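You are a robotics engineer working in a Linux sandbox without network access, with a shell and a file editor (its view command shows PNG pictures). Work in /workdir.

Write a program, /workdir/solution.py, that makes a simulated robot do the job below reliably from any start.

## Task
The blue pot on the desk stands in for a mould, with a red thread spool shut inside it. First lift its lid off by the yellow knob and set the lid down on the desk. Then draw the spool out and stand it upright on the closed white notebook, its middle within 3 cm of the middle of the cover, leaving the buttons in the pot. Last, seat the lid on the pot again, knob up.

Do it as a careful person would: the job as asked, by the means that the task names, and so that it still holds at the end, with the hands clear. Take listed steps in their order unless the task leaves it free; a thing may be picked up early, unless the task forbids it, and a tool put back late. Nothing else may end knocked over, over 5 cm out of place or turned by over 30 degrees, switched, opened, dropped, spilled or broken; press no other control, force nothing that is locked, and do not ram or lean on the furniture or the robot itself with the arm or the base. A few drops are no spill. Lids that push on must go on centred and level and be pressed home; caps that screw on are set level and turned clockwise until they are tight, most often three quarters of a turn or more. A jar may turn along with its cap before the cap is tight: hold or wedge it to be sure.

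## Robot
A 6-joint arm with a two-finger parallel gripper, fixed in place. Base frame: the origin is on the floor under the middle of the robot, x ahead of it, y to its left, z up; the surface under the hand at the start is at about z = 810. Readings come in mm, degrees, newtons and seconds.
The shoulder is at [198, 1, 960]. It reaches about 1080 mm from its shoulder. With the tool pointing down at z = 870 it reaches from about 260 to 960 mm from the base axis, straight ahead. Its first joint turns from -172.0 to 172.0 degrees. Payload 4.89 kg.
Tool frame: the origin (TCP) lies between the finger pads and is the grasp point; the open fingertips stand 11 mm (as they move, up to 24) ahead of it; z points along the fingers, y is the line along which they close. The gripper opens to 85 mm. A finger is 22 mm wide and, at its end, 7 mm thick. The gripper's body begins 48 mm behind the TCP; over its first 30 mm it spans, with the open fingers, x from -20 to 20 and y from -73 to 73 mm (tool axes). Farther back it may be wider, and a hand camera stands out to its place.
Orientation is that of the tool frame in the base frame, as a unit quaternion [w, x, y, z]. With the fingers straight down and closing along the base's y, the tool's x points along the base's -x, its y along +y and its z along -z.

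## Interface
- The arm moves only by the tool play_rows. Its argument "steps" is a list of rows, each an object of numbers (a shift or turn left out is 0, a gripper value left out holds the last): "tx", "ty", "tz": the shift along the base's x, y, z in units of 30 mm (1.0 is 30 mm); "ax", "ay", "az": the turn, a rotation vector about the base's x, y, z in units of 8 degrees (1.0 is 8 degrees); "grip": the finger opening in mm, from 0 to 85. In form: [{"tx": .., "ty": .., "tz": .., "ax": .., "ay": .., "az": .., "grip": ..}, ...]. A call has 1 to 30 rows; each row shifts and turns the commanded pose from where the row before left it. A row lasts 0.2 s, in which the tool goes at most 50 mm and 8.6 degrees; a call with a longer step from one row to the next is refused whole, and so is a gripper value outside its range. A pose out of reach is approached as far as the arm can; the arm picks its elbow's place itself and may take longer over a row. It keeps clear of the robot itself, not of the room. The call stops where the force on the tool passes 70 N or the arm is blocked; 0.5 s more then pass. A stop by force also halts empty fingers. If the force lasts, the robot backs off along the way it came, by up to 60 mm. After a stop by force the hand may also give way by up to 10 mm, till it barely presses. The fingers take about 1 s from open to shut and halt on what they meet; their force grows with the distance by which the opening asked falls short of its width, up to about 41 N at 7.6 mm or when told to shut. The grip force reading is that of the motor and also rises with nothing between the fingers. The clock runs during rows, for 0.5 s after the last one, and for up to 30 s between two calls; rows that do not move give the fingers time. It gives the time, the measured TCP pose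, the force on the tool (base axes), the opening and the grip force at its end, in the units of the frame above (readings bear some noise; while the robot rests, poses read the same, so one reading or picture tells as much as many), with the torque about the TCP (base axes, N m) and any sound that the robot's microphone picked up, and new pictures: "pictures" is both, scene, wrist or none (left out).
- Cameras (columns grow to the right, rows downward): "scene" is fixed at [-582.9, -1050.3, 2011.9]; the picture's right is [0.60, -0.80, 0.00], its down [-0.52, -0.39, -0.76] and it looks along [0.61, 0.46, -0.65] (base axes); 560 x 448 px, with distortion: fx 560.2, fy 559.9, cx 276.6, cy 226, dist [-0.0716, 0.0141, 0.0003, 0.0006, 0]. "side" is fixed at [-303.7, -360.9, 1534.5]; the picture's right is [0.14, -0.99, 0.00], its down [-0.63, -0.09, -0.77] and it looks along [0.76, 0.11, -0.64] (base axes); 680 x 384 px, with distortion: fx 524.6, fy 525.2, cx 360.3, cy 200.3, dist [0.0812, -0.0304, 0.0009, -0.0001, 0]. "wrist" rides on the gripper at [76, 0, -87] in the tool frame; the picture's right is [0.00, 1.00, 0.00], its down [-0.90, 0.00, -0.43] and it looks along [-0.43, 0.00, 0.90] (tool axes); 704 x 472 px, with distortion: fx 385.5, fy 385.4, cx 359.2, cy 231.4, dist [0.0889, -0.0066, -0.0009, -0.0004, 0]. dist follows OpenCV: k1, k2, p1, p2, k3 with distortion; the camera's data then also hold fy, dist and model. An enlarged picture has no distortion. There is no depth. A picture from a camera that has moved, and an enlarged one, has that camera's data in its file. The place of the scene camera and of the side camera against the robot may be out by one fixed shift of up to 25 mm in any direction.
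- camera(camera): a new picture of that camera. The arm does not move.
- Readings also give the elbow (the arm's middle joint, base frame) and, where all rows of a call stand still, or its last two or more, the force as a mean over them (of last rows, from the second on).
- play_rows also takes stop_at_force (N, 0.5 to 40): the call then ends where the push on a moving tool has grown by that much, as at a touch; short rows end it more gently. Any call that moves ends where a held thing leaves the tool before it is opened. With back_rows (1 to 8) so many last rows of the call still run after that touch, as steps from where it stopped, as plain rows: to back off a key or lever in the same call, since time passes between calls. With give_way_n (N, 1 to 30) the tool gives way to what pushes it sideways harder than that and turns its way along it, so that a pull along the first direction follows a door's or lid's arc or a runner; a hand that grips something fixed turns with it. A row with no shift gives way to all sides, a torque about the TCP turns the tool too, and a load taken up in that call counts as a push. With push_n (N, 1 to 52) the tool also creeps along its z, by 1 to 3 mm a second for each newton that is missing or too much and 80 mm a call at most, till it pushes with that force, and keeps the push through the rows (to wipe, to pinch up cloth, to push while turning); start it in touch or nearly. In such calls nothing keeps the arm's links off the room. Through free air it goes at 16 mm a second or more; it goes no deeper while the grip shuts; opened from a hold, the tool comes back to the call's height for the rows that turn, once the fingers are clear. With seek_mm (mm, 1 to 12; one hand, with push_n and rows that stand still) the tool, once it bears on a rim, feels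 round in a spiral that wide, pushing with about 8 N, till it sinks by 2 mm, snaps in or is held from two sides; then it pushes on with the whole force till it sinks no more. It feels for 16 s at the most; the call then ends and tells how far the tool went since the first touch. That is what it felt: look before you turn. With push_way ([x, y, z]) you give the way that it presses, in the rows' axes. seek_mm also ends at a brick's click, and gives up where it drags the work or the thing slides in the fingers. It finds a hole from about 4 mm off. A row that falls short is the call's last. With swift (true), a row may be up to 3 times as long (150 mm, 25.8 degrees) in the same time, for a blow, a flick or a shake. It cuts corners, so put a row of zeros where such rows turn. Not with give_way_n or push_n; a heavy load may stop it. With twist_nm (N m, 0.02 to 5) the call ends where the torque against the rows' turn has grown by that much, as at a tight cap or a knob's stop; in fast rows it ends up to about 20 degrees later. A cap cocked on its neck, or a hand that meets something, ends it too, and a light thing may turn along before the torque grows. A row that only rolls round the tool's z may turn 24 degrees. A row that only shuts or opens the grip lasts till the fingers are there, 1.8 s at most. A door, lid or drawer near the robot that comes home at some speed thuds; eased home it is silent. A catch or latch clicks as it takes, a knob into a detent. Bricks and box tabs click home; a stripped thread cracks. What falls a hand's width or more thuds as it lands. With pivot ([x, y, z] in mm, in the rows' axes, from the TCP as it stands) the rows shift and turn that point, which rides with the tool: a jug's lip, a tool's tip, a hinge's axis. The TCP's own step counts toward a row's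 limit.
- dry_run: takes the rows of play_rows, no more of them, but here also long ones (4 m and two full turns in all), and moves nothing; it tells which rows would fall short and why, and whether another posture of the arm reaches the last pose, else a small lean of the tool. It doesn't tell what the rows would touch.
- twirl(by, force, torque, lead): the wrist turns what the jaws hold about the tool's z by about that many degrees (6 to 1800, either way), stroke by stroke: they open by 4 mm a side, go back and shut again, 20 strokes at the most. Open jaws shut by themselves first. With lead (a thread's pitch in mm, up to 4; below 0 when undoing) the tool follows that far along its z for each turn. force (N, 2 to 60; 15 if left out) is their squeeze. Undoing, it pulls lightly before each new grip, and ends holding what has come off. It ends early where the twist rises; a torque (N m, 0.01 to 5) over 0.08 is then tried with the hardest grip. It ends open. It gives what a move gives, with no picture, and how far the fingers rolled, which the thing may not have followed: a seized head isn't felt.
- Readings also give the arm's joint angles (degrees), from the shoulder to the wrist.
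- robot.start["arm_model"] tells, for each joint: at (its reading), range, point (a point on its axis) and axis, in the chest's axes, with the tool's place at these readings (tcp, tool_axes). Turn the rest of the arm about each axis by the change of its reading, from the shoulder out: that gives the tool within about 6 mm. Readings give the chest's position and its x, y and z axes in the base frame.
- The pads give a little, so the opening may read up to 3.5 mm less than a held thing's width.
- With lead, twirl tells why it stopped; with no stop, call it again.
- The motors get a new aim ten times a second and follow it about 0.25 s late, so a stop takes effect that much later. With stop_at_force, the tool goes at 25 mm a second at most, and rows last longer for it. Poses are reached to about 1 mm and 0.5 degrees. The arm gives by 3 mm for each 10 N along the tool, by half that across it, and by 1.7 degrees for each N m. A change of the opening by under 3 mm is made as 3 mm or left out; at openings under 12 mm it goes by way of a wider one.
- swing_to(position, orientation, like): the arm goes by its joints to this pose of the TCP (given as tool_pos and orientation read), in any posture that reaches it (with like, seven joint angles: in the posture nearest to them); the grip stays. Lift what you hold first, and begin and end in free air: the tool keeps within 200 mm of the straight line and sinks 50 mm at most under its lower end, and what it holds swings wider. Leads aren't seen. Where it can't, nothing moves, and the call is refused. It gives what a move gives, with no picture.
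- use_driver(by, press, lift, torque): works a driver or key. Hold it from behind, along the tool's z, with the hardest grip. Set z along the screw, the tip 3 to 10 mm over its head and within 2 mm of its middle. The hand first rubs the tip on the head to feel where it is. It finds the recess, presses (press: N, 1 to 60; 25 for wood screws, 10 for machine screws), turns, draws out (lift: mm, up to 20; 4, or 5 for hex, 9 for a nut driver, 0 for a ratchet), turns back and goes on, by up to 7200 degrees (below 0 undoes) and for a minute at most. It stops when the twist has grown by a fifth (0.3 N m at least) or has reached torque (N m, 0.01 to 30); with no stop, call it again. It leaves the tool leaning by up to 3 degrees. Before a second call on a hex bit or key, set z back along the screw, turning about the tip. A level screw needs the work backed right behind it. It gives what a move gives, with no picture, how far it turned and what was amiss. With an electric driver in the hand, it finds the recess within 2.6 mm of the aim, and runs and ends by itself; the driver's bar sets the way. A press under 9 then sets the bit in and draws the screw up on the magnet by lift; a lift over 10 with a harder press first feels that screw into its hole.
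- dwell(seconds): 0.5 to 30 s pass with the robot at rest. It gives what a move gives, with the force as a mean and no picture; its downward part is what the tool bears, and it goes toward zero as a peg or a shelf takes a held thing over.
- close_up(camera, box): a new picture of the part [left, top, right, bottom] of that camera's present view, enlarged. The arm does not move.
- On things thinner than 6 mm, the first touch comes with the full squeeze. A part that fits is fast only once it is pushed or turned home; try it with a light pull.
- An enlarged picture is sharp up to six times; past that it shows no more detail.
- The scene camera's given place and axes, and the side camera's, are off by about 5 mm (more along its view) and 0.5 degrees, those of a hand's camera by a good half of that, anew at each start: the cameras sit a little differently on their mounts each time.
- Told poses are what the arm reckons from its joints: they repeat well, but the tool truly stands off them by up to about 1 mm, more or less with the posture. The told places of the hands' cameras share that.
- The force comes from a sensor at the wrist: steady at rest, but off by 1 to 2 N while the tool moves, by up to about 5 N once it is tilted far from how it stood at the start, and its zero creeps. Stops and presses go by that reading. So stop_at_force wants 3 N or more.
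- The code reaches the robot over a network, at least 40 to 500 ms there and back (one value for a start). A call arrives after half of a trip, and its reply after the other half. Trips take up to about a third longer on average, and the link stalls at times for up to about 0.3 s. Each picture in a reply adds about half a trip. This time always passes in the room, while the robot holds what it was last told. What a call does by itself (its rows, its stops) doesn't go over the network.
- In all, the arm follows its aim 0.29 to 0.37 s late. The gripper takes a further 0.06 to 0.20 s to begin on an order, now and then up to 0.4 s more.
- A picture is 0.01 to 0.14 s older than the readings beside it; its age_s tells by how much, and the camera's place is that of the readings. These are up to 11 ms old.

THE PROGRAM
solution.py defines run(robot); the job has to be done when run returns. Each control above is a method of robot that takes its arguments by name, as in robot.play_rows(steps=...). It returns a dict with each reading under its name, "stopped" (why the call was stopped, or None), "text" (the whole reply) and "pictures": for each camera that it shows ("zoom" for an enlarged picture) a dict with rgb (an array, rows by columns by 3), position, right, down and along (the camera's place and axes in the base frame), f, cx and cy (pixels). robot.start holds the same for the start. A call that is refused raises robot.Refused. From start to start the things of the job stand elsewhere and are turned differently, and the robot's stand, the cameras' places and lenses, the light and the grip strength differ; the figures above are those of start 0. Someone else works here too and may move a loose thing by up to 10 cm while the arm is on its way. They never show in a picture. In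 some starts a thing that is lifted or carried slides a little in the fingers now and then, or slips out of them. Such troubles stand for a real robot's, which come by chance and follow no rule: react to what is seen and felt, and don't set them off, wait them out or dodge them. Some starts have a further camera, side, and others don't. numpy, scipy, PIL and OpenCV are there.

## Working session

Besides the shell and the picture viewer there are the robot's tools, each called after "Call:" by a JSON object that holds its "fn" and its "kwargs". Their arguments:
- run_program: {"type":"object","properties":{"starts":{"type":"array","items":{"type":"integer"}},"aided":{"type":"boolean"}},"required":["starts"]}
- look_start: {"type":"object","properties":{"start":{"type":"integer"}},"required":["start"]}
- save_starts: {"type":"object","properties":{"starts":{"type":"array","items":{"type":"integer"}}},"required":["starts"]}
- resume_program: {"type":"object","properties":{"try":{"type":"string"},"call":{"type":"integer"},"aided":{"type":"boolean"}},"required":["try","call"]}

Start 0 reads:
clock: 0.0
tool_pos: [197.3, -400.1, 1149.7]
orientation: [0.004, 0.002, 1.0, -0.001]
ft_force: [0.0, 0.0, 0.0]
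wrist_torque: [0.0, 0.0, 0.0]
grip_width: 85.3
gripper_force: 0.1
joint angles: [-89.8, -12.5, 0.0, 100.1, 87.7, 89.5, -89.6]
elbow: [67.0, 92.0, 1375.0]
chest position: [0.0, -0.1, 960.1]
chest axes: [[1.0, 0.0002, 0.0], [-0.0002, 1.0, 0.0], [0.0, 0.0, 1.0]]
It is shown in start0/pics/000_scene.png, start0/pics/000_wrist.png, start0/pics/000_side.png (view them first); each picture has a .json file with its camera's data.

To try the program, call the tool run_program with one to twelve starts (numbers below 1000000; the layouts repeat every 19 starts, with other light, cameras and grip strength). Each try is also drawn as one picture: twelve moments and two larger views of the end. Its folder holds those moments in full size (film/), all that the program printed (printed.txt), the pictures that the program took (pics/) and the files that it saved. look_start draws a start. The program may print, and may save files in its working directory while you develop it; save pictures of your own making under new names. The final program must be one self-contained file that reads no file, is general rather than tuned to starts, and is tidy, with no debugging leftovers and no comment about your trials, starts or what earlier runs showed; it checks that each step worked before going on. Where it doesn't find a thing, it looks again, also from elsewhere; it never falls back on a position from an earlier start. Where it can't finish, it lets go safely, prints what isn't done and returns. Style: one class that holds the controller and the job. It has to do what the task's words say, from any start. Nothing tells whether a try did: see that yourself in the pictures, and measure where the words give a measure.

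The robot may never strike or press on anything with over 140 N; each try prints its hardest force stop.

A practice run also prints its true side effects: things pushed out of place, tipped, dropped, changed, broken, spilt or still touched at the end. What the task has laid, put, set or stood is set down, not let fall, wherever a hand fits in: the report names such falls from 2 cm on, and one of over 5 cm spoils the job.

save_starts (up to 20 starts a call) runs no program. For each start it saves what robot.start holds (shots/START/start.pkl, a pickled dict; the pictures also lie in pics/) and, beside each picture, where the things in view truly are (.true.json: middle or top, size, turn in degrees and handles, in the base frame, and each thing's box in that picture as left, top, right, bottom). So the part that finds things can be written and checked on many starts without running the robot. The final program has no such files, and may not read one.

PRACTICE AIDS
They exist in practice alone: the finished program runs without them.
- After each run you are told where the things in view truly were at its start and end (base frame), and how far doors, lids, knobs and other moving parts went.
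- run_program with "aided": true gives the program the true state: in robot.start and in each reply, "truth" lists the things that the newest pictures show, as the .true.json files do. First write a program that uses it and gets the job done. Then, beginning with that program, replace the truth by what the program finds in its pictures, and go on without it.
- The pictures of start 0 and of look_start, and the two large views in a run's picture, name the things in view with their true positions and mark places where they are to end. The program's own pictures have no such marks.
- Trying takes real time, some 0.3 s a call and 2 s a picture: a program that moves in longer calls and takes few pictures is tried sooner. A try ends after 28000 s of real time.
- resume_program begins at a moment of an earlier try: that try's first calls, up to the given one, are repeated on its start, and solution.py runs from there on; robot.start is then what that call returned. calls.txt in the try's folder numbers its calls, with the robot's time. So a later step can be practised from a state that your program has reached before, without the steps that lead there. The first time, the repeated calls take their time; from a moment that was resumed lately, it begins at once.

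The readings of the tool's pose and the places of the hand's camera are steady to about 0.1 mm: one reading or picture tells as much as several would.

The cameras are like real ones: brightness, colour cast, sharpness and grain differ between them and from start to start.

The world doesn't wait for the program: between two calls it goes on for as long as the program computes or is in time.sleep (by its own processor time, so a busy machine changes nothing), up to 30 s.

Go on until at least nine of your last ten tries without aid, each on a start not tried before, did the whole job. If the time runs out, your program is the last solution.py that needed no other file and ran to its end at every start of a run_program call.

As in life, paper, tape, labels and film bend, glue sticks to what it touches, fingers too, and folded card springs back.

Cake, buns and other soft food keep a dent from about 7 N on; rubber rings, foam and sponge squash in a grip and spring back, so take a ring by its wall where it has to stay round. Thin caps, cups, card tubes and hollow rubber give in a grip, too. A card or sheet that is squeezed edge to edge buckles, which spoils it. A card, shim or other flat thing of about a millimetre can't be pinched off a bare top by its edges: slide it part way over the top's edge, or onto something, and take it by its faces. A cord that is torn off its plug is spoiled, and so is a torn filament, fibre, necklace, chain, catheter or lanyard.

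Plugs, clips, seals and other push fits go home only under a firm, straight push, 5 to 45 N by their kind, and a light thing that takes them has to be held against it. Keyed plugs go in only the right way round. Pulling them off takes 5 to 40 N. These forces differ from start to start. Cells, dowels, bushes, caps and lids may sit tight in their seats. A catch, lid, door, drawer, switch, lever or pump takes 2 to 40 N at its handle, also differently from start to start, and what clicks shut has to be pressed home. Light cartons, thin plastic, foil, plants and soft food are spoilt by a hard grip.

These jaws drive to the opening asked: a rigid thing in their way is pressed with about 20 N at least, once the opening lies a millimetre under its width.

```bash
cd /workdir && ls -laR . | head -50 && cat start0/pics/*.json
```

```text
.:
total 16
drwxr-xr-x  4 agent agent 4096 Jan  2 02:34 .
drwxr-xr-x 22 root  root  4096 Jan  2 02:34 ..
drwxr-xr-x  2 agent agent 4096 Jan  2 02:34 pics
drwxr-xr-x  3 agent agent 4096 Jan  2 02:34 start0

./pics:
total 8
drwxr-xr-x 2 agent agent 4096 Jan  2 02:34 .
drwxr-xr-x 4 agent agent 4096 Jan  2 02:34 ..

./start0:
total 12
drwxr-xr-x 3 agent agent 4096 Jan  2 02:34 .
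drwxr-xr-x 4 agent agent 4096 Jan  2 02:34 ..
drwxr-xr-x 2 agent agent 4096 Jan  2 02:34 pics

./start0/pics:
total 1228
drwxr-xr-x 2 agent agent   4096 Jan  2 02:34 .
drwxr-xr-x 3 agent agent   4096 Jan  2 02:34 ..
-rw-r--r-- 1 agent agent    276 Jan  1  1970 000_scene.json
-rw-r--r-- 1 agent agent 334849 Jan  1  1970 000_scene.png
-rw-r--r-- 1 agent agent    276 Jan  1  1970 000_side.json
-rw-r--r-- 1 agent agent 408307 Jan  1  1970 000_side.png
-rw-r--r-- 1 agent agent    274 Jan  1  1970 000_wrist.json
-rw-r--r-- 1 agent agent 488042 Jan  1  1970 000_wrist.png
{"position": [-582.9, -1050.3, 2011.9], "right": [0.6044, -0.7967, 0.0], "down": [-0.5172, -0.3923, -0.7607], "along": [0.606, 0.4597, -0.6492], "f": 560.2, "cx": 276.6, "cy": 226.0, "fy": 559.9, "dist": [-0.0716, 0.0141, 0.0003, 0.0006, 0], "model": "radial", "age_s": 0.114}{"position": [-303.7, -360.9, 1534.5], "right": [0.1449, -0.9894, 0.0], "down": [-0.6287, -0.0921, -0.7722], "along": [0.764, 0.1119, -0.6354], "f": 524.6, "cx": 360.3, "cy": 200.3, "fy": 525.2, "dist": [0.0812, -0.0304, 0.0009, -0.0001, 0], "model": "radial", "age_s": 0.068}{"position": [120.4, -399.6, 1235.9], "right": [0.0046, 1.0, -0.0038], "down": [0.8995, -0.0024, 0.437], "along": [0.437, -0.0054, -0.8995], "f": 385.5, "cx": 359.2, "cy": 231.4, "fy": 385.4, "dist": [0.0889, -0.0066, -0.0009, -0.0004, 0], "model": "radial", "age_s": 0.052}
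```

View /workdir/start0/pics/000_scene.png

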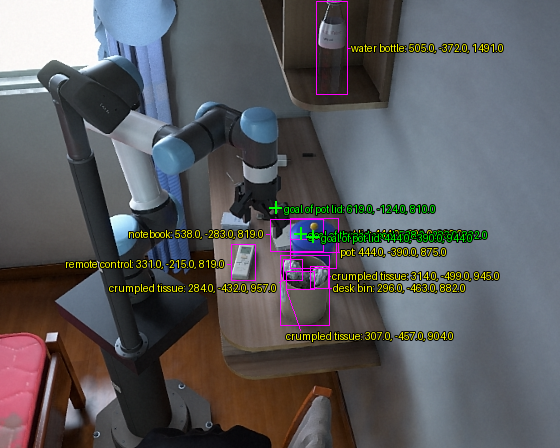

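View /workdir/start0/pics/000_wrist.png

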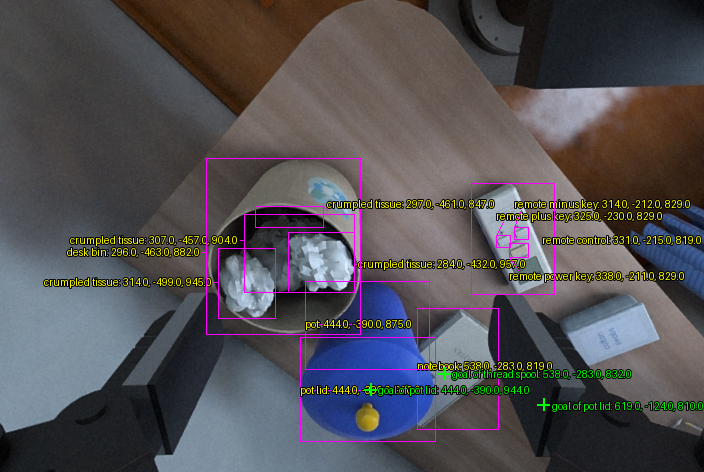

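View /workdir/start0/pics/000_side.png

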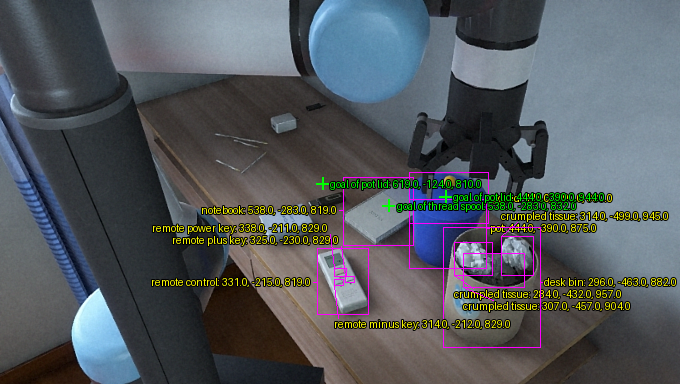

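Call:
{"fn": "save_starts", "kwargs": {"starts": [0,1,2,3,4,5,6,7,8,9,10,11,12,13,14,15,16,17,18]}}

```text
shots/0: start.pkl, pics/000_scene.true.json, pics/000_wrist.true.json, pics/000_side.true.json
shots/1: start.pkl, pics/000_scene.true.json, pics/000_wrist.true.json, pics/000_side.true.json
shots/2: start.pkl, pics/000_scene.true.json, pics/000_wrist.true.json, pics/000_side.true.json
shots/3: start.pkl, pics/000_scene.true.json, pics/000_wrist.true.json, pics/000_side.true.json
shots/4: start.pkl, pics/000_scene.true.json, pics/000_wrist.true.json, pics/000_side.true.json
shots/5: start.pkl, pics/000_scene.true.json, pics/000_wrist.true.json, pics/000_side.true.json
shots/6: start.pkl, pics/000_scene.true.json, pics/000_wrist.true.json, pics/000_side.true.json
shots/7: start.pkl, pics/000_scene.true.json, pics/000_wrist.true.json, pics/000_side.true.json
shots/8: start.pkl, pics/000_scene.true.json, pics/000_wrist.true.json, pics/000_side.true.json
shots/9: start.pkl, pics/000_scene.true.json, pics/000_wrist.true.json, pics/000_side.true.json
shots/10: start.pkl, pics/000_scene.true.json, pics/000_wrist.true.json, pics/000_side.true.json
shots/11: start.pkl, pics/000_scene.true.json, pics/000_wrist.true.json, pics/000_side.true.json
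shots/12: start.pkl, pics/000_scene.true.json, pics/000_wrist.true.json, pics/000_side.true.json
shots/13: start.pkl, pics/000_scene.true.json, pics/000_wrist.true.json, pics/000_side.true.json
shots/14: start.pkl, pics/000_scene.true.json, pics/000_wrist.true.json, pics/000_side.true.json
shots/15: start.pkl, pics/000_scene.true.json, pics/000_wrist.true.json, pics/000_side.true.json
shots/16: start.pkl, pics/000_scene.true.json, pics/000_wrist.true.json, pics/000_side.true.json
shots/17: start.pkl, pics/000_scene.true.json, pics/000_wrist.true.json, pics/000_side.true.json
shots/18: start.pkl, pics/000_scene.true.json, pics/000_wrist.true.json, pics/000_side.true.json
```

```bash
cd /workdir && ls shots/0 shots/0/pics; cat shots/0/pics/000_wrist.true.json; echo; python -c "
import pickle
d=pickle.load(open('shots/0/start.pkl','rb'))
for k,v in d.items():
    if k=='pictures':
        for c,p in v.items(): print(c,{a:(b if a!='rgb' else b.shape) for a,b in p.items()})
    else: print(k,v)
"; nproc; python --version; pip list 2>/dev/null
```

```text
shots/0:
pics
start.pkl

shots/0/pics:
000_scene.json
000_scene.png
000_scene.true.json
000_side.json
000_side.png
000_side.true.json
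000_wrist.json
000_wrist.png
000_wrist.true.json
{"time_s": 0.0, "things": [{"name": "pot lid", "centre": [444.0, -390.0, 960.0], "size": [138.0, 138.0, 50.0], "yaw": -135.0, "tilt": 0, "foot_top_z": [935.0, 985.0], "handles": [[444.0, -390.0, 975.0]], "box": [300, 337, 435, 441]}, {"name": "wall desk top", "top": [619.0, -124.0, 810.0], "size": [1100.0, 400.0], "yaw": -135.0}, {"name": "notebook", "centre": [538.0, -283.0, 819.0], "size": [99.0, 185.0, 18.0], "yaw": -129.0, "tilt": 0, "foot_top_z": [810.0, 828.0], "box": [417, 308, 498, 429]}, {"name": "pot", "centre": [444.0, -390.0, 875.0], "size": [136.0, 133.0, 131.0], "yaw": -135.0, "tilt": 0, "foot_top_z": [810.0, 941.0], "box": [305, 281, 429, 369]}, {"name": "crumpled tissue", "centre": [284.0, -432.0, 957.0], "size": [64.0, 48.0, 50.0], "yaw": -125.0, "tilt": 31, "foot_top_z": [919.0, 995.0], "box": [288, 232, 354, 292]}, {"name": "crumpled tissue", "centre": [314.0, -499.0, 945.0], "size": [63.0, 49.0, 39.0], "yaw": -161.0, "tilt": 45, "foot_top_z": [907.0, 983.0], "box": [218, 248, 275, 318]}, {"name": "crumpled tissue", "centre": [307.0, -457.0, 904.0], "size": [102.0, 107.0, 62.0], "yaw": -131.0, "tilt": 21, "foot_top_z": [849.0, 959.0], "box": [244, 214, 354, 292]}, {"name": "desk bin", "centre": [296.0, -463.0, 882.0], "size": [130.0, 127.0, 143.0], "yaw": -127.0, "tilt": 0, "foot_top_z": [810.0, 953.0], "box": [206, 158, 360, 334]}, {"name": "crumpled tissue", "centre": [297.0, -461.0, 847.0], "size": [100.0, 99.0, 66.0], "yaw": -135.0, "tilt": 0, "foot_top_z": [814.0, 880.0], "box": [255, 206, 323, 227]}, {"name": "remote plus key", "centre": [325.0, -230.0, 829.0], "moves": "slides", "axis": [0.0, 0.0, -1.0], "now": -0.0, "shut_open": [0.0, 2.0], "box": [496, 235, 510, 247]}, {"name": "remote minus key",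 "centre": [314.0, -212.0, 829.0], "moves": "slides", "axis": [0.0, 0.0, -1.0], "now": -0.0, "shut_open": [0.0, 2.0], "box": [514, 227, 528, 239]}, {"name": "remote power key", "centre": [338.0, -211.0, 829.0], "moves": "slides", "axis": [0.0, 0.0, -1.0], "now": -0.0, "shut_open": [0.0, 2.0], "box": [509, 243, 528, 257]}, {"name": "remote control", "centre": [331.0, -215.0, 819.0], "size": [50.0, 138.0, 19.0], "yaw": -60.0, "tilt": 0, "foot_top_z": [810.0, 829.0], "box": [471, 183, 554, 294]}, {"name": "water bottle", "centre": [505.0, -372.0, 1491.0], "size": [62.0, 62.0, 230.0], "yaw": -75.0, "tilt": 0, "foot_top_z": [1376.0, 1606.0]}]}
stopped None
text clock: 0.0
tool_pos: [197.3, -400.1, 1149.7]
orientation: [0.004, 0.002, 1.0, -0.001]
ft_force: [0.0, 0.0, 0.0]
wrist_torque: [0.0, 0.0, 0.0]
grip_width: 85.3
gripper_force: 0.1
joint angles: [-89.8, -12.5, 0.0, 100.1, 87.7, 89.5, -89.6]
elbow: [67.0, 92.0, 1375.0]
chest position: [0.0, -0.1, 960.1]
chest axes: [[1.0, 0.0002, 0.0], [-0.0002, 1.0, 0.0], [0.0, 0.0, 1.0]]
clock 0.0
tool_pos [197.3, -400.1, 1149.7]
orientation [0.004, 0.002, 1.0, -0.001]
ft_force [0.0, 0.0, 0.0]
wrist_torque [0.0, 0.0, 0.0]
grip_width 85.3
gripper_force 0.1
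joint angles [-89.8, -12.5, 0.0, 100.1, 87.7, 89.5, -89.6]
elbow [67.0, 92.0, 1375.0]
chest position [0.0, -0.1, 960.1]
chest axes [[1.0, 0.0002, 0.0], [-0.0002, 1.0, 0.0], [0.0, 0.0, 1.0]]
scene {'position': array([ -582.9, -1050.3,  2011.9]), 'right': array([ 0.6044, -0.7967,  0.    ]), 'down': array([-0.5172, -0.3923, -0.7607]), 'along': array([ 0.606 ,  0.4597, -0.6492]), 'f': 560.2, 'cx': 276.6, 'cy': 226.0, 'fy': 559.9, 'dist': array([-0.0716,  0.0141,  0.0003,  0.0006,  0.    ]), 'model': 'radial', 'age_s': 0.114, 'rgb': (448, 560, 3)}
wrist {'position': array([ 120.4, -399.6, 1235.9]), 'right': array([ 0.0046,  1.    , -0.0038]), 'down': array([ 0.8995, -0.0024,  0.437 ]), 'along': array([ 0.437 , -0.0054, -0.8995]), 'f': 385.5, 'cx': 359.2, 'cy': 231.4, 'fy': 385.4, 'dist': array([ 0.0889, -0.0066, -0.0009, -0.0004,  0.    ]), 'model': 'radial', 'age_s': 0.052, 'rgb': (472, 704, 3)}
side {'position': array([-303.7, -360.9, 1534.5]), 'right': array([ 0.1449, -0.9894,  0.    ]), 'down': array([-0.6287, -0.0921, -0.7722]), 'along': array([ 0.764 ,  0.1119, -0.6354]), 'f': 524.6, 'cx': 360.3, 'cy': 200.3, 'fy': 525.2, 'dist': array([ 0.0812, -0.0304,  0.0009, -0.0001,  0.    ]), 'model': 'radial', 'age_s': 0.068, 'rgb': (384, 680, 3)}
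arm_model {'at': [-89.8, -12.46, 0.0, 100.05, 87.71, 89.51, -89.57], 'range': [[-170.0, 170.0], [-95.0, 112.0], [0.0, 0.0], [2.0, 164.0], [-66.0, 273.0], [-170.0, 170.0], [-175.0, 175.0]], 'point': [[60.0, 0.0, 0.0], [198.0, 0.5, 0.0], [198.0, 0.5, 0.0], [66.7, 91.8, 415.0], [68.0, -299.9, 431.5], [195.0, -299.5, 431.5], [196.2, -399.7, 331.7]], 'axis': [[0.0, 0.0, 1.0], [1.0, 0.0035, 0.0], [0.0, 0.0, 0.0], [1.0, 0.0035, 0.0], [-1.0, -0.0035, 0.0], [-0.0035, 1.0, -0.0021], [0.0085, -0.0021, -1.0]], 'slides': [False, False, False, False, False, False, False], 'tcp': [197.4, -400.0, 189.7], 'tool_axes': [[-1.0, 0.004, -0.0085], [0.004, 1.0, -0.002], [0.0085, -0.0021, -1.0]]}
2
Python 3.13.15
```

```bash
cd /workdir && cat > summ.py <<'E'
import json,pickle,glob,sys,os
for s in sorted(int(x) for x in os.listdir('shots')):
    d=pickle.load(open(f'shots/{s}/start.pkl','rb'))
    print('==',s,d['tool_pos'],d['orientation'],d['joint angles'],d['chest position'],list(d['pictures']))
    seen={}
    for f in glob.glob(f'shots/{s}/pics/*.true.json'):
        for t in json.load(open(f))['things']:
            k=(t['name'],tuple(t.get('centre',t.get('top',[]))))
            seen.setdefault(k,t)
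    for k,t in sorted(seen.items()):
        if 'key' in k[0] or 'tissue' in k[0]: continue
        print('   ',k,t.get('size'),t.get('yaw'),t.get('foot_top_z'),t.get('handles',''))
E
python summ.py
```

```text
== 0 [197.3, -400.1, 1149.7] [0.004, 0.002, 1.0, -0.001] [-89.8, -12.5, 0.0, 100.1, 87.7, 89.5, -89.6] [0.0, -0.1, 960.1] ['scene', 'wrist', 'side']
    ('desk bin', (296.0, -463.0, 882.0)) [130.0, 127.0, 143.0] -127.0 [810.0, 953.0] 
    ('notebook', (538.0, -283.0, 819.0)) [99.0, 185.0, 18.0] -129.0 [810.0, 828.0] 
    ('pot', (444.0, -390.0, 875.0)) [136.0, 133.0, 131.0] -135.0 [810.0, 941.0] 
    ('pot lid', (444.0, -390.0, 960.0)) [138.0, 138.0, 50.0] -135.0 [935.0, 985.0] [[444.0, -390.0, 975.0]]
    ('remote control', (331.0, -215.0, 819.0)) [50.0, 138.0, 19.0] -60.0 [810.0, 829.0] 
    ('wall desk top', (619.0, -124.0, 810.0)) [1100.0, 400.0] -135.0 None 
    ('water bottle', (505.0, -372.0, 1491.0)) [62.0, 62.0, 230.0] -75.0 [1376.0, 1606.0] 
== 1 [109.1, -443.6, 1112.5] [0.0, 0.0, 1.0, 0.0] [-101.2, -8.9, 0.0, 102.6, 93.7, 90.0, -101.2] [-0.0, -0.2, 959.9] ['scene', 'wrist', 'side']
    ('desk bin', (261.0, -498.0, 882.0)) [130.0, 127.0, 143.0] -127.0 [810.0, 953.0] 
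    ('notebook', (360.0, -315.0, 819.0)) [99.0, 185.0, 18.0] -67.0 [810.0, 828.0] 
    ('notebook cover', (361.0, -317.0, 828.0)) None None None 
    ('pot', (409.0, -426.0, 875.0)) [136.0, 133.0, 131.0] -135.0 [810.0, 941.0] 
    ('pot lid', (409.0, -426.0, 960.0)) [138.0, 138.0, 50.0] -135.0 [935.0, 985.0] [[409.0, -426.0, 975.0]]
    ('remote control', (296.0, -250.0, 819.0)) [50.0, 138.0, 19.0] -60.0 [810.0, 829.0] 
    ('wall desk top', (583.0, -159.0, 810.0)) [1100.0, 400.0] -135.0 None 
== 2 [296.8, -475.5, 1156.6] [0.0, 0.0, 1.0, 0.0] [-78.2, 3.0, 0.0, 84.9, 87.9, 90.0, -78.2] [0.1, 0.2, 960.2] ['scene', 'wrist', 'side']
    ('desk bin', (367.0, -463.0, 882.0)) [130.0, 127.0, 143.0] -127.0 [810.0, 953.0] 
    ('notebook', (467.0, -279.0, 819.0)) [99.0, 185.0, 18.0] -67.0 [810.0, 828.0] 
    ('notebook cover', (468.0, -282.0, 828.0)) None None None 
    ('pot', (515.0, -390.0, 875.0)) [136.0, 133.0, 131.0] -135.0 [810.0, 941.0] 
    ('pot lid', (515.0, -390.0, 960.0)) [138.0, 138.0, 50.0] -135.0 [935.0, 985.0] [[515.0, -390.0, 975.0]]
    ('remote control', (402.0, -215.0, 819.0)) [50.0, 138.0, 19.0] -60.0 [810.0, 829.0] 
    ('wall desk top', (689.0, -124.0, 810.0)) [1100.0, 400.0] -135.0 None 
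    ('water bottle', (576.0, -372.0, 1491.0)) [62.0, 62.0, 230.0] -75.0 [1376.0, 1606.0] 
== 3 [135.0, -544.1, 1166.5] [0.0, 0.0, 1.0, 0.0] [-96.3, 5.6, 0.0, 80.7, 86.3, 90.0, -96.3] [-0.1, 0.2, 960.0] ['scene', 'wrist', 'side']
    ('desk bin', (296.0, -463.0, 882.0)) [130.0, 127.0, 143.0] -127.0 [810.0, 953.0] 
    ('notebook', (396.0, -280.0, 819.0)) [99.0, 185.0, 18.0] -67.0 [810.0, 828.0] 
    ('pot', (444.0, -390.0, 875.0)) [136.0, 133.0, 131.0] -135.0 [810.0, 941.0] 
    ('pot lid', (444.0, -390.0, 960.0)) [138.0, 138.0, 50.0] -135.0 [935.0, 985.0] [[444.0, -390.0, 975.0]]
    ('wall desk top', (619.0, -124.0, 810.0)) [1100.0, 400.0] -135.0 None 
== 4 [135.4, -492.0, 1112.3] [0.0, 0.0, 1.0, 0.0] [-96.9, -1.5, 0.0, 96.0, 94.5, 90.0, -97.0] [-0.0, 0.2, 960.1] ['scene', 'wrist', 'side']
    ('desk bin', (261.0, -498.0, 882.0)) [130.0, 127.0, 143.0] -127.0 [810.0, 953.0] 
    ('notebook', (360.0, -315.0, 819.0)) [99.0, 185.0, 18.0] -67.0 [810.0, 828.0] 
    ('notebook cover', (361.0, -317.0, 828.0)) None None None 
    ('pot', (409.0, -426.0, 875.0)) [136.0, 133.0, 131.0] -135.0 [810.0, 941.0] 
    ('pot lid', (409.0, -426.0, 960.0)) [138.0, 138.0, 50.0] -135.0 [935.0, 985.0] [[409.0, -426.0, 975.0]]
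    ('remote control', (296.0, -250.0, 819.0)) [50.0, 138.0, 19.0] -60.0 [810.0, 829.0] 
    ('wall desk top', (583.0, -159.0, 810.0)) [1100.0, 400.0] -135.0 None 
== 5 [152.1, -455.4, 1161.7] [0.0, -0.001, 1.0, -0.001] [-95.3, -6.3, 0.0, 93.3, 87.0, 90.0, -95.4] [-0.0, -0.0, 960.1] ['scene', 'wrist', 'side']
    ('desk bin', (367.0, -463.0, 882.0)) [130.0, 127.0, 143.0] -127.0 [810.0, 953.0] 
    ('notebook', (467.0, -279.0, 819.0)) [99.0, 185.0, 18.0] -67.0 [810.0, 828.0] 
    ('pot', (515.0, -390.0, 875.0)) [136.0, 133.0, 131.0] -135.0 [810.0, 941.0] 
    ('pot lid', (515.0, -390.0, 960.0)) [138.0, 138.0, 50.0] -135.0 [935.0, 985.0] [[515.0, -390.0, 975.0]]
    ('wall desk top', (689.0, -124.0, 810.0)) [1100.0, 400.0] -135.0 None 
== 6 [344.4, -304.0, 1175.1] [0.0, 0.0, 1.0, 0.0] [-65.7, -13.0, 0.0, 96.7, 83.6, 90.0, -65.7] [-0.0, 0.0, 959.9] ['scene', 'wrist', 'side']
    ('desk bin', (296.0, -463.0, 882.0)) [130.0, 127.0, 143.0] -127.0 [810.0, 953.0] 
    ('notebook', (396.0, -279.0, 819.0)) [99.0, 185.0, 18.0] -67.0 [810.0, 828.0] 
    ('notebook cover', (397.0, -282.0, 828.0)) None None None 
    ('pot', (444.0, -390.0, 875.0)) [136.0, 133.0, 131.0] -135.0 [810.0, 941.0] 
    ('pot lid', (444.0, -390.0, 960.0)) [138.0, 138.0, 50.0] -135.0 [935.0, 985.0] [[444.0, -390.0, 975.0]]
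    ('remote control', (331.0, -215.0, 819.0)) [50.0, 138.0, 19.0] -60.0 [810.0, 829.0] 
    ('swab box lid', (455.0, -80.0, 837.0)) [64.0, 92.0, 5.0] -147.0 [834.0, 839.0] 
    ('wall desk top', (619.0, -124.0, 810.0)) [1100.0, 400.0] -135.0 None 
    ('water bottle', (505.0, -372.0, 1491.0)) [62.0, 62.0, 230.0] -75.0 [1376.0, 1606.0] 
== 7 [325.6, -299.3, 1120.1] [0.0, -0.002, 1.0, -0.001] [-67.9, -15.7, 0.0, 106.8, 91.2, 90.1, -68.1] [-0.0, 0.0, 960.0] ['scene', 'wrist', 'side']
    ('desk bin', (261.0, -498.0, 882.0)) [130.0, 127.0, 143.0] -127.0 [810.0, 953.0] 
    ('notebook', (360.0, -315.0, 819.0)) [99.0, 185.0, 18.0] -67.0 [810.0, 828.0] 
    ('notebook cover', (361.0, -317.0, 828.0)) None None None 
    ('pot', (409.0, -426.0, 875.0)) [136.0, 133.0, 131.0] -135.0 [810.0, 941.0] 
    ('pot lid', (409.0, -426.0, 960.0)) [138.0, 138.0, 50.0] -135.0 [935.0, 985.0] [[409.0, -426.0, 975.0]]
    ('remote control', (296.0, -250.0, 819.0)) [50.0, 138.0, 19.0] -60.0 [810.0, 829.0] 
    ('swab box', (419.0, -115.0, 822.0)) [62.0, 90.0, 24.0] -147.0 [810.0, 834.0] 
    ('swab box lid', (419.0, -115.0, 837.0)) [64.0, 92.0, 5.0] -147.0 [834.0, 839.0] 
    ('wall desk top', (583.0, -159.0, 810.0)) [1100.0, 400.0] -135.0 None 
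== 8 [291.2, -332.5, 1103.5] [0.0, 0.0, 1.0, 0.0] [-74.5, -14.9, 0.0, 108.6, 93.7, 90.0, -74.5] [-0.0, -0.2, 960.0] ['scene', 'wrist', 'side']
    ('desk bin', (367.0, -463.0, 882.0)) [130.0, 127.0, 143.0] -127.0 [810.0, 953.0] 
    ('notebook', (467.0, -279.0, 819.0)) [99.0, 185.0, 18.0] -67.0 [810.0, 828.0] 
    ('notebook cover', (468.0, -282.0, 828.0)) None None None 
    ('pot', (515.0, -390.0, 875.0)) [136.0, 133.0, 131.0] -135.0 [810.0, 941.0] 
    ('pot lid', (515.0, -390.0, 960.0)) [138.0, 138.0, 50.0] -135.0 [935.0, 985.0] [[515.0, -390.0, 975.0]]
    ('remote control', (402.0, -215.0, 819.0)) [50.0, 138.0, 19.0] -60.0 [810.0, 829.0] 
    ('swab box', (525.0, -80.0, 822.0)) [62.0, 90.0, 24.0] -147.0 [810.0, 834.0] 
    ('swab box lid', (525.0, -80.0, 837.0)) [64.0, 92.0, 5.0] -147.0 [834.0, 839.0] 
    ('wall desk top', (689.0, -124.0, 810.0)) [1100.0, 400.0] -135.0 None 
== 9 [302.6, -314.1, 1134.8] [0.0, 0.0, 1.0, 0.0] [-72.1, -16.1, 0.0, 104.8, 88.7, 90.0, -72.0] [0.1, 0.0, 960.1] ['scene', 'wrist', 'side']
    ('desk bin', (296.0, -463.0, 882.0)) [130.0, 127.0, 143.0] -127.0 [810.0, 953.0] 
    ('notebook', (396.0, -279.0, 819.0)) [99.0, 185.0, 18.0] -67.0 [810.0, 828.0] 
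    ('notebook cover', (397.0, -282.0, 828.0)) None None None 
    ('pot', (444.0, -390.0, 875.0)) [136.0, 133.0, 131.0] -135.0 [810.0, 941.0] 
    ('pot lid', (444.0, -390.0, 960.0)) [138.0, 138.0, 50.0] -135.0 [935.0, 985.0] [[444.0, -390.0, 975.0]]
    ('remote control', (331.0, -215.0, 819.0)) [50.0, 138.0, 19.0] -60.0 [810.0, 829.0] 
    ('swab box lid', (455.0, -80.0, 837.0)) [64.0, 92.0, 5.0] -147.0 [834.0, 839.0] 
    ('wall desk top', (619.0, -124.0, 810.0)) [1100.0, 400.0] -135.0 None 
    ('water bottle', (505.0, -372.0, 1491.0)) [62.0, 62.0, 230.0] -75.0 [1376.0, 1606.0] 
== 10 [156.1, -452.9, 1171.8] [0.001, 0.0, 1.0, -0.001] [-94.9, -6.5, 0.0, 91.9, 85.5, 89.9, -94.9] [-0.3, -0.1, 960.0] ['scene', 'wrist', 'side']
    ('desk bin', (261.0, -498.0, 882.0)) [130.0, 127.0, 143.0] -127.0 [810.0, 953.0] 
    ('notebook', (360.0, -315.0, 819.0)) [99.0, 185.0, 18.0] -67.0 [810.0, 828.0] 
    ('notebook cover', (361.0, -317.0, 828.0)) None None None 
    ('pot', (409.0, -426.0, 875.0)) [136.0, 133.0, 131.0] -135.0 [810.0, 941.0] 
    ('pot lid', (409.0, -426.0, 960.0)) [138.0, 138.0, 50.0] -135.0 [935.0, 985.0] [[409.0, -426.0, 975.0]]
    ('remote control', (296.0, -250.0, 819.0)) [50.0, 138.0, 19.0] -60.0 [810.0, 829.0] 
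    ('wall desk top', (583.0, -159.0, 810.0)) [1100.0, 400.0] -135.0 None 
    ('water bottle', (470.0, -407.0, 1491.0)) [62.0, 62.0, 230.0] -75.0 [1376.0, 1606.0] 
== 11 [558.5, -185.7, 1115.0] [0.001, 0.001, 1.0, -0.001] [-35.0, 3.1, 0.0, 90.9, 94.1, 90.0, -34.9] [-0.0, -0.0, 960.0] ['scene', 'wrist', 'side']
    ('desk bin', (367.0, -463.0, 882.0)) [130.0, 127.0, 143.0] -127.0 [810.0, 953.0] 
    ('lip balm', (617.0, -144.0, 817.0)) [24.0, 80.0, 14.0] -147.0 [810.0, 824.0] 
    ('notebook', (467.0, -279.0, 819.0)) [99.0, 185.0, 18.0] -67.0 [810.0, 828.0] 
    ('notebook cover', (468.0, -282.0, 828.0)) None None None 
    ('pot', (515.0, -390.0, 875.0)) [136.0, 133.0, 131.0] -135.0 [810.0, 941.0] 
    ('pot lid', (515.0, -390.0, 960.0)) [138.0, 138.0, 50.0] -135.0 [935.0, 985.0] [[515.0, -390.0, 975.0]]
    ('remote control', (402.0, -215.0, 819.0)) [50.0, 138.0, 19.0] -60.0 [810.0, 829.0] 
    ('swab box', (525.0, -80.0, 822.0)) [62.0, 90.0, 24.0] -147.0 [810.0, 834.0] 
    ('swab box lid', (525.0, -80.0, 837.0)) [64.0, 92.0, 5.0] -147.0 [834.0, 839.0] 
    ('wall desk top', (689.0, -124.0, 810.0)) [1100.0, 400.0] -135.0 None 
== 12 [549.2, -99.1, 1180.3] [0.0, 0.0, 1.0, 0.0] [-27.0, -1.3, 0.0, 85.8, 84.5, 90.0, -27.0] [-0.0, 0.1, 959.9] ['scene', 'wrist', 'side']
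    ('light switch', (925.0, -122.0, 1193.0)) None None None 
    ('lip balm', (546.0, -144.0, 817.0)) [24.0, 80.0, 14.0] -147.0 [810.0, 824.0] 
    ('mid-length used cotton swab', (667.0, 55.0, 812.0)) [100.0, 4.0, 5.0] -19.0 [810.0, 815.0] 
    ('notebook', (396.0, -279.0, 819.0)) [99.0, 185.0, 18.0] -67.0 [810.0, 828.0] 
    ('notebook cover', (397.0, -282.0, 828.0)) None None None 
    ('pot', (444.0, -390.0, 875.0)) [136.0, 133.0, 131.0] -135.0 [810.0, 941.0] 
    ('pot lid', (444.0, -390.0, 960.0)) [138.0, 138.0, 50.0] -135.0 [935.0, 985.0] [[444.0, -390.0, 975.0]]
    ('remote control', (331.0, -215.0, 819.0)) [50.0, 138.0, 19.0] -60.0 [810.0, 829.0] 
    ('short used cotton swab', (645.0, 112.0, 812.0)) [78.0, 4.0, 5.0] -116.0 [810.0, 815.0] 
    ('swab box', (455.0, -80.0, 822.0)) [62.0, 90.0, 24.0] -147.0 [810.0, 834.0] 
    ('swab box lid', (455.0, -80.0, 837.0)) [64.0, 92.0, 5.0] -147.0 [834.0, 839.0] 
    ('wall desk top', (619.0, -124.0, 810.0)) [1100.0, 400.0] -135.0 None 
== 13 [551.6, -99.9, 1133.8] [0.0, -0.001, 1.0, 0.001] [-27.0, -1.1, 0.0, 92.4, 91.2, 90.0, -27.1] [0.2, -0.0, 960.0] ['scene', 'wrist', 'side']
    ('lip balm', (511.0, -180.0, 817.0)) [24.0, 80.0, 14.0] -147.0 [810.0, 824.0] 
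    ('long used cotton swab', (725.0, 83.0, 812.0)) [145.0, 4.0, 5.0] -99.0 [810.0, 815.0] 
    ('mid-length used cotton swab', (631.0, 19.0, 812.0)) [100.0, 4.0, 5.0] -19.0 [810.0, 815.0] 
    ('notebook', (360.0, -315.0, 819.0)) [99.0, 185.0, 18.0] -67.0 [810.0, 828.0] 
    ('notebook cover', (361.0, -317.0, 828.0)) None None None 
    ('phone charger', (799.0, -15.0, 825.0)) [40.0, 72.0, 30.0] -141.0 [810.0, 840.0] 
    ('pot', (409.0, -426.0, 875.0)) [136.0, 133.0, 131.0] -135.0 [810.0, 941.0] 
    ('pot lid', (409.0, -426.0, 960.0)) [138.0, 138.0, 50.0] -135.0 [935.0, 985.0] [[409.0, -426.0, 975.0]]
    ('remote control', (296.0, -250.0, 819.0)) [50.0, 138.0, 19.0] -60.0 [810.0, 829.0] 
    ('short used cotton swab', (610.0, 76.0, 812.0)) [78.0, 4.0, 5.0] -116.0 [810.0, 815.0] 
    ('short used cotton swab', (703.0, 62.0, 812.0)) [78.0, 4.0, 5.0] -107.0 [810.0, 815.0] 
    ('swab box', (419.0, -115.0, 822.0)) [62.0, 90.0, 24.0] -147.0 [810.0, 834.0] 
    ('swab box lid', (419.0, -115.0, 837.0)) [64.0, 92.0, 5.0] -147.0 [834.0, 839.0] 
    ('wall desk top', (583.0, -159.0, 810.0)) [1100.0, 400.0] -135.0 None 
== 14 [472.1, 44.3, 1188.1] [0.001, 0.0, 1.0, 0.0] [-12.7, -13.1, 0.0, 94.8, 81.8, 90.0, -12.7] [0.1, -0.2, 960.0] ['scene', 'wrist', 'side']
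    ('lip balm', (617.0, -144.0, 817.0)) [24.0, 80.0, 14.0] -147.0 [810.0, 824.0] 
    ('notebook', (467.0, -279.0, 819.0)) [99.0, 185.0, 18.0] -67.0 [810.0, 828.0] 
    ('pot', (515.0, -390.0, 875.0)) [136.0, 133.0, 131.0] -135.0 [810.0, 941.0] 
    ('pot lid', (515.0, -390.0, 960.0)) [138.0, 138.0, 50.0] -135.0 [935.0, 985.0] [[515.0, -390.0, 975.0]]
    ('swab box', (525.0, -80.0, 822.0)) [62.0, 90.0, 24.0] -147.0 [810.0, 834.0] 
    ('swab box lid', (525.0, -80.0, 837.0)) [64.0, 92.0, 5.0] -147.0 [834.0, 839.0] 
    ('wall desk top', (689.0, -124.0, 810.0)) [1100.0, 400.0] -135.0 None 
== 15 [395.3, -262.2, 1125.9] [-0.001, 0.0, 1.0, 0.0] [-56.4, -11.9, 0.0, 103.1, 91.1, 90.0, -56.3] [0.0, 0.1, 960.0] ['scene', 'wrist', 'side']
    ('desk bin', (296.0, -463.0, 882.0)) [130.0, 127.0, 143.0] -127.0 [810.0, 953.0] 
    ('notebook', (396.0, -280.0, 819.0)) [99.0, 185.0, 18.0] -67.0 [810.0, 828.0] 
    ('notebook cover', (397.0, -282.0, 828.0)) None None None 
    ('pot', (444.0, -390.0, 875.0)) [136.0, 133.0, 131.0] -135.0 [810.0, 941.0] 
    ('pot lid', (444.0, -390.0, 960.0)) [138.0, 138.0, 50.0] -135.0 [935.0, 985.0] [[444.0, -390.0, 975.0]]
    ('remote control', (331.0, -215.0, 819.0)) [50.0, 138.0, 19.0] -60.0 [810.0, 829.0] 
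    ('swab box', (455.0, -80.0, 822.0)) [62.0, 90.0, 24.0] -147.0 [810.0, 834.0] 
    ('swab box lid', (455.0, -80.0, 837.0)) [64.0, 92.0, 5.0] -147.0 [834.0, 839.0] 
    ('wall desk top', (619.0, -124.0, 810.0)) [1100.0, 400.0] -135.0 None 
== 16 [466.6, 45.9, 1163.6] [0.0, -0.001, 1.0, 0.0] [-12.7, -14.2, 0.0, 99.3, 85.1, 90.0, -12.7] [-0.0, -0.1, 960.0] ['scene', 'wrist', 'side']
    ('lip balm', (617.0, -144.0, 817.0)) [24.0, 80.0, 14.0] -147.0 [810.0, 824.0] 
    ('mid-length used cotton swab', (738.0, 55.0, 812.0)) [100.0, 4.0, 5.0] -19.0 [810.0, 815.0] 
    ('notebook', (467.0, -279.0, 819.0)) [99.0, 185.0, 18.0] -67.0 [810.0, 828.0] 
    ('pot', (515.0, -390.0, 875.0)) [136.0, 133.0, 131.0] -135.0 [810.0, 941.0] 
    ('pot lid', (515.0, -390.0, 960.0)) [138.0, 138.0, 50.0] -135.0 [935.0, 985.0] [[515.0, -390.0, 975.0]]
    ('remote control', (402.0, -215.0, 819.0)) [50.0, 138.0, 19.0] -60.0 [810.0, 829.0] 
    ('short used cotton swab', (716.0, 112.0, 812.0)) [78.0, 4.0, 5.0] -116.0 [810.0, 815.0] 
    ('swab box', (525.0, -80.0, 822.0)) [62.0, 90.0, 24.0] -147.0 [810.0, 834.0] 
    ('swab box lid', (525.0, -80.0, 837.0)) [64.0, 92.0, 5.0] -147.0 [834.0, 839.0] 
    ('wall desk top', (689.0, -124.0, 810.0)) [1100.0, 400.0] -135.0 None 
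== 17 [49.0, 499.4, 1205.3] [0.0, 0.0, 1.0, 0.001] [75.7, -0.8, 0.0, 81.7, 80.9, 90.0, 75.7] [-0.1, 0.1, 960.0] ['scene', 'wrist', 'side']
    ('lip balm', (166.0, 638.0, 817.0)) [24.0, 80.0, 14.0] -12.0 [810.0, 824.0] 
    ('mid-length used cotton swab', (-60.0, 583.0, 812.0)) [100.0, 4.0, 5.0] 116.0 [810.0, 815.0] 
    ('notebook', (368.0, 628.0, 819.0)) [99.0, 185.0, 18.0] 68.0 [810.0, 828.0] 
    ('pot', (412.0, 740.0, 875.0)) [136.0, 133.0, 131.0] 0.0 [810.0, 941.0] 
    ('pot lid', (412.0, 740.0, 960.0)) [138.0, 138.0, 50.0] 0.0 [935.0, 985.0] [[412.0, 740.0, 975.0]]
    ('short used cotton swab', (-141.0, 603.0, 812.0)) [78.0, 4.0, 5.0] 28.0 [810.0, 815.0] 
    ('short used cotton swab', (-85.0, 527.0, 812.0)) [78.0, 4.0, 5.0] 19.0 [810.0, 815.0] 
    ('swab box', (185.0, 528.0, 822.0)) [62.0, 90.0, 24.0] -12.0 [810.0, 834.0] 
    ('swab box lid', (185.0, 528.0, 837.0)) [64.0, 92.0, 5.0] -12.0 [834.0, 839.0] 
    ('wall desk top', (100.0, 675.0, 810.0)) [1100.0, 400.0] 0.0 None 
== 18 [485.5, -146.0, 1158.8] [0.0, -0.001, 1.0, 0.0] [-36.3, -8.4, 0.0, 95.4, 87.0, 90.0, -36.3] [0.1, -0.1, 960.0] ['scene', 'wrist', 'side']
    ('lip balm', (546.0, -144.0, 817.0)) [24.0, 80.0, 14.0] -147.0 [810.0, 824.0] 
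    ('mid-length used cotton swab', (667.0, 55.0, 812.0)) [100.0, 4.0, 5.0] -19.0 [810.0, 815.0] 
    ('notebook', (396.0, -279.0, 819.0)) [99.0, 185.0, 18.0] -67.0 [810.0, 828.0] 
    ('notebook cover', (397.0, -282.0, 828.0)) None None None 
    ('pot', (444.0, -390.0, 875.0)) [136.0, 133.0, 131.0] -135.0 [810.0, 941.0] 
    ('pot lid', (444.0, -390.0, 960.0)) [138.0, 138.0, 50.0] -135.0 [935.0, 985.0] [[444.0, -390.0, 975.0]]
    ('remote control', (331.0, -215.0, 819.0)) [50.0, 138.0, 19.0] -60.0 [810.0, 829.0] 
    ('swab box', (455.0, -80.0, 822.0)) [62.0, 90.0, 24.0] -147.0 [810.0, 834.0] 
    ('swab box lid', (455.0, -80.0, 837.0)) [64.0, 92.0, 5.0] -147.0 [834.0, 839.0] 
    ('wall desk top', (619.0, -124.0, 810.0)) [1100.0, 400.0] -135.0 None 
    ('water bottle', (505.0, -372.0, 1491.0)) [62.0, 62.0, 230.0] -75.0 [1376.0, 1606.0] 
```

```bash
cd /workdir && cat > mont.py <<'E'
import pickle,cv2,numpy as np,sys
for cam in ['wrist','scene','side']:
    ims=[]
    for s in range(19):
        d=pickle.load(open(f'shots/{s}/start.pkl','rb'))
        if cam in d['pictures']:
            im=d['pictures'][cam]['rgb'][:,:,::-1].copy()
            print(cam,s,im.shape,d['pictures'][cam]['f'],d['pictures'][cam]['position'])
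            im=cv2.resize(im,(500,340),interpolation=cv2.INTER_AREA)
            cv2.putText(im,str(s),(5,25),0,1,(0,255,255),2)
            ims.append(im)
    while len(ims)%4: ims.append(np.zeros_like(ims[0]))
    cv2.imwrite(f'm_{cam}.png',np.vstack([np.hstack(ims[i:i+4]) for i in range(0,len(ims),4)]))
E
python mont.py
```

```text
wrist 0 (472, 704, 3) 385.5 [ 120.4 -399.6 1235.9]
wrist 1 (472, 704, 3) 385.5 [  32.8 -443.4 1199.5]
wrist 2 (472, 704, 3) 385.5 [ 220.5 -475.6 1243.4]
wrist 3 (472, 704, 3) 385.5 [  58.7 -544.2 1253.2]
wrist 4 (472, 704, 3) 385.5 [  59.1 -492.1 1199.4]
wrist 5 (472, 704, 3) 385.5 [  75.8 -455.4 1248.4]
wrist 6 (472, 704, 3) 385.5 [ 268.3 -304.  1262.1]
wrist 7 (472, 704, 3) 385.5 [ 249.4 -299.4 1207.1]
wrist 8 (472, 704, 3) 385.5 [ 215.  -332.6 1190.3]
wrist 9 (472, 704, 3) 385.5 [ 226.3 -314.5 1221.9]
wrist 10 (472, 704, 3) 385.5 [  79.8 -452.6 1258.5]
wrist 11 (472, 704, 3) 385.5 [ 481.9 -185.4 1201.8]
wrist 12 (472, 704, 3) 385.5 [ 473.1  -99.3 1267.2]
wrist 13 (472, 704, 3) 385.5 [ 475.4 -100.  1220.8]
wrist 14 (472, 704, 3) 385.5 [ 395.6   44.5 1275. ]
wrist 15 (472, 704, 3) 385.5 [ 319.1 -262.2 1212.6]
wrist 16 (472, 704, 3) 385.5 [ 390.1   46.1 1250.5]
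wrist 17 (472, 704, 3) 385.5 [ -27.4  499.1 1292.3]
wrist 18 (472, 704, 3) 385.5 [ 409.2 -146.3 1245.9]
scene 0 (448, 560, 3) 560.2 [ -582.9 -1050.3  2011.9]
scene 1 (448, 560, 3) 395.8 [ 462.1  526.4 1842.1]
scene 2 (448, 560, 3) 385.2 [ 617.8  541.6 1877.6]
scene 3 (448, 560, 3) 560.2 [-318.1 -386.8 1572.8]
scene 4 (448, 560, 3) 411.6 [ 481.3  671.1 1703.8]
scene 5 (448, 560, 3) 361.9 [ 636.9  555.8 1835.7]
scene 6 (448, 560, 3) 560.2 [ -490.2 -1085.5  2074.5]
scene 7 (448, 560, 3) 560.2 [-285.2 -360.1 1620. ]
scene 8 (448, 560, 3) 466.7 [  75.5 -618.1 1733.6]
scene 9 (448, 560, 3) 395.4 [ 524.7  597.1 1819.1]
scene 10 (448, 560, 3) 560.2 [-622.3 -437.3 1729.3]
scene 11 (448, 560, 3) 484.0 [ 466.2  715.8 1698.8]
scene 12 (448, 560, 3) 560.2 [-159.  -511.7 1639.9]
scene 13 (448, 560, 3) 560.2 [  10.6 -847.5 2095.5]
scene 14 (448, 560, 3) 560.2 [  54.6 -359.1 1854.2]
scene 15 (448, 560, 3) 395.6 [ 534.8  655.8 1765.9]
scene 16 (448, 560, 3) 560.2 [-416.1 -632.  1768.1]
scene 17 (448, 560, 3) 526.6 [ 959.4  402.7 1635.3]
scene 18 (448, 560, 3) 480.1 [ -33.6 -717.4 1602.1]
side 0 (384, 680, 3) 524.6 [-303.7 -360.9 1534.5]
side 1 (384, 680, 3) 436.2 [ 4.0000e-01 -8.4280e+02  1.5651e+03]
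side 2 (384, 680, 3) 524.6 [-191.3 -470.4 1544.8]
side 3 (384, 680, 3) 524.6 [-926.6 -570.3 1970.2]
side 4 (384, 680, 3) 524.6 [ -219.6 -1036.6  1762.2]
side 5 (384, 680, 3) 524.6 [  42.  -327.2 1863. ]
side 6 (384, 680, 3) 524.6 [-486.3 -488.8 1839.4]
side 7 (384, 680, 3) 524.6 [-875.4 -520.8 2053.3]
side 8 (384, 680, 3) 524.6 [ -378.3 -1047.2  2156.7]
side 9 (384, 680, 3) 497.9 [  -8.8 -785.6 2085.2]
side 10 (384, 680, 3) 524.6 [-1369.9  -631.7  2190.3]
side 11 (384, 680, 3) 524.6 [ -22.2 -551.4 1696.2]
side 12 (384, 680, 3) 385.4 [ 478.5  758.9 1641. ]
side 13 (384, 680, 3) 524.6 [-119.  -225.9 1826.9]
side 14 (384, 680, 3) 362.5 [ 608.7  706.4 1731.1]
side 15 (384, 680, 3) 524.6 [  85.5 -650.7 1762.3]
side 16 (384, 680, 3) 524.6 [ -236.9 -1125.9  2204.2]
side 17 (384, 680, 3) 524.6 [ 442.7   56.8 1886.3]
side 18 (384, 680, 3) 524.6 [ -374.6 -1066.1  2196.2]
```

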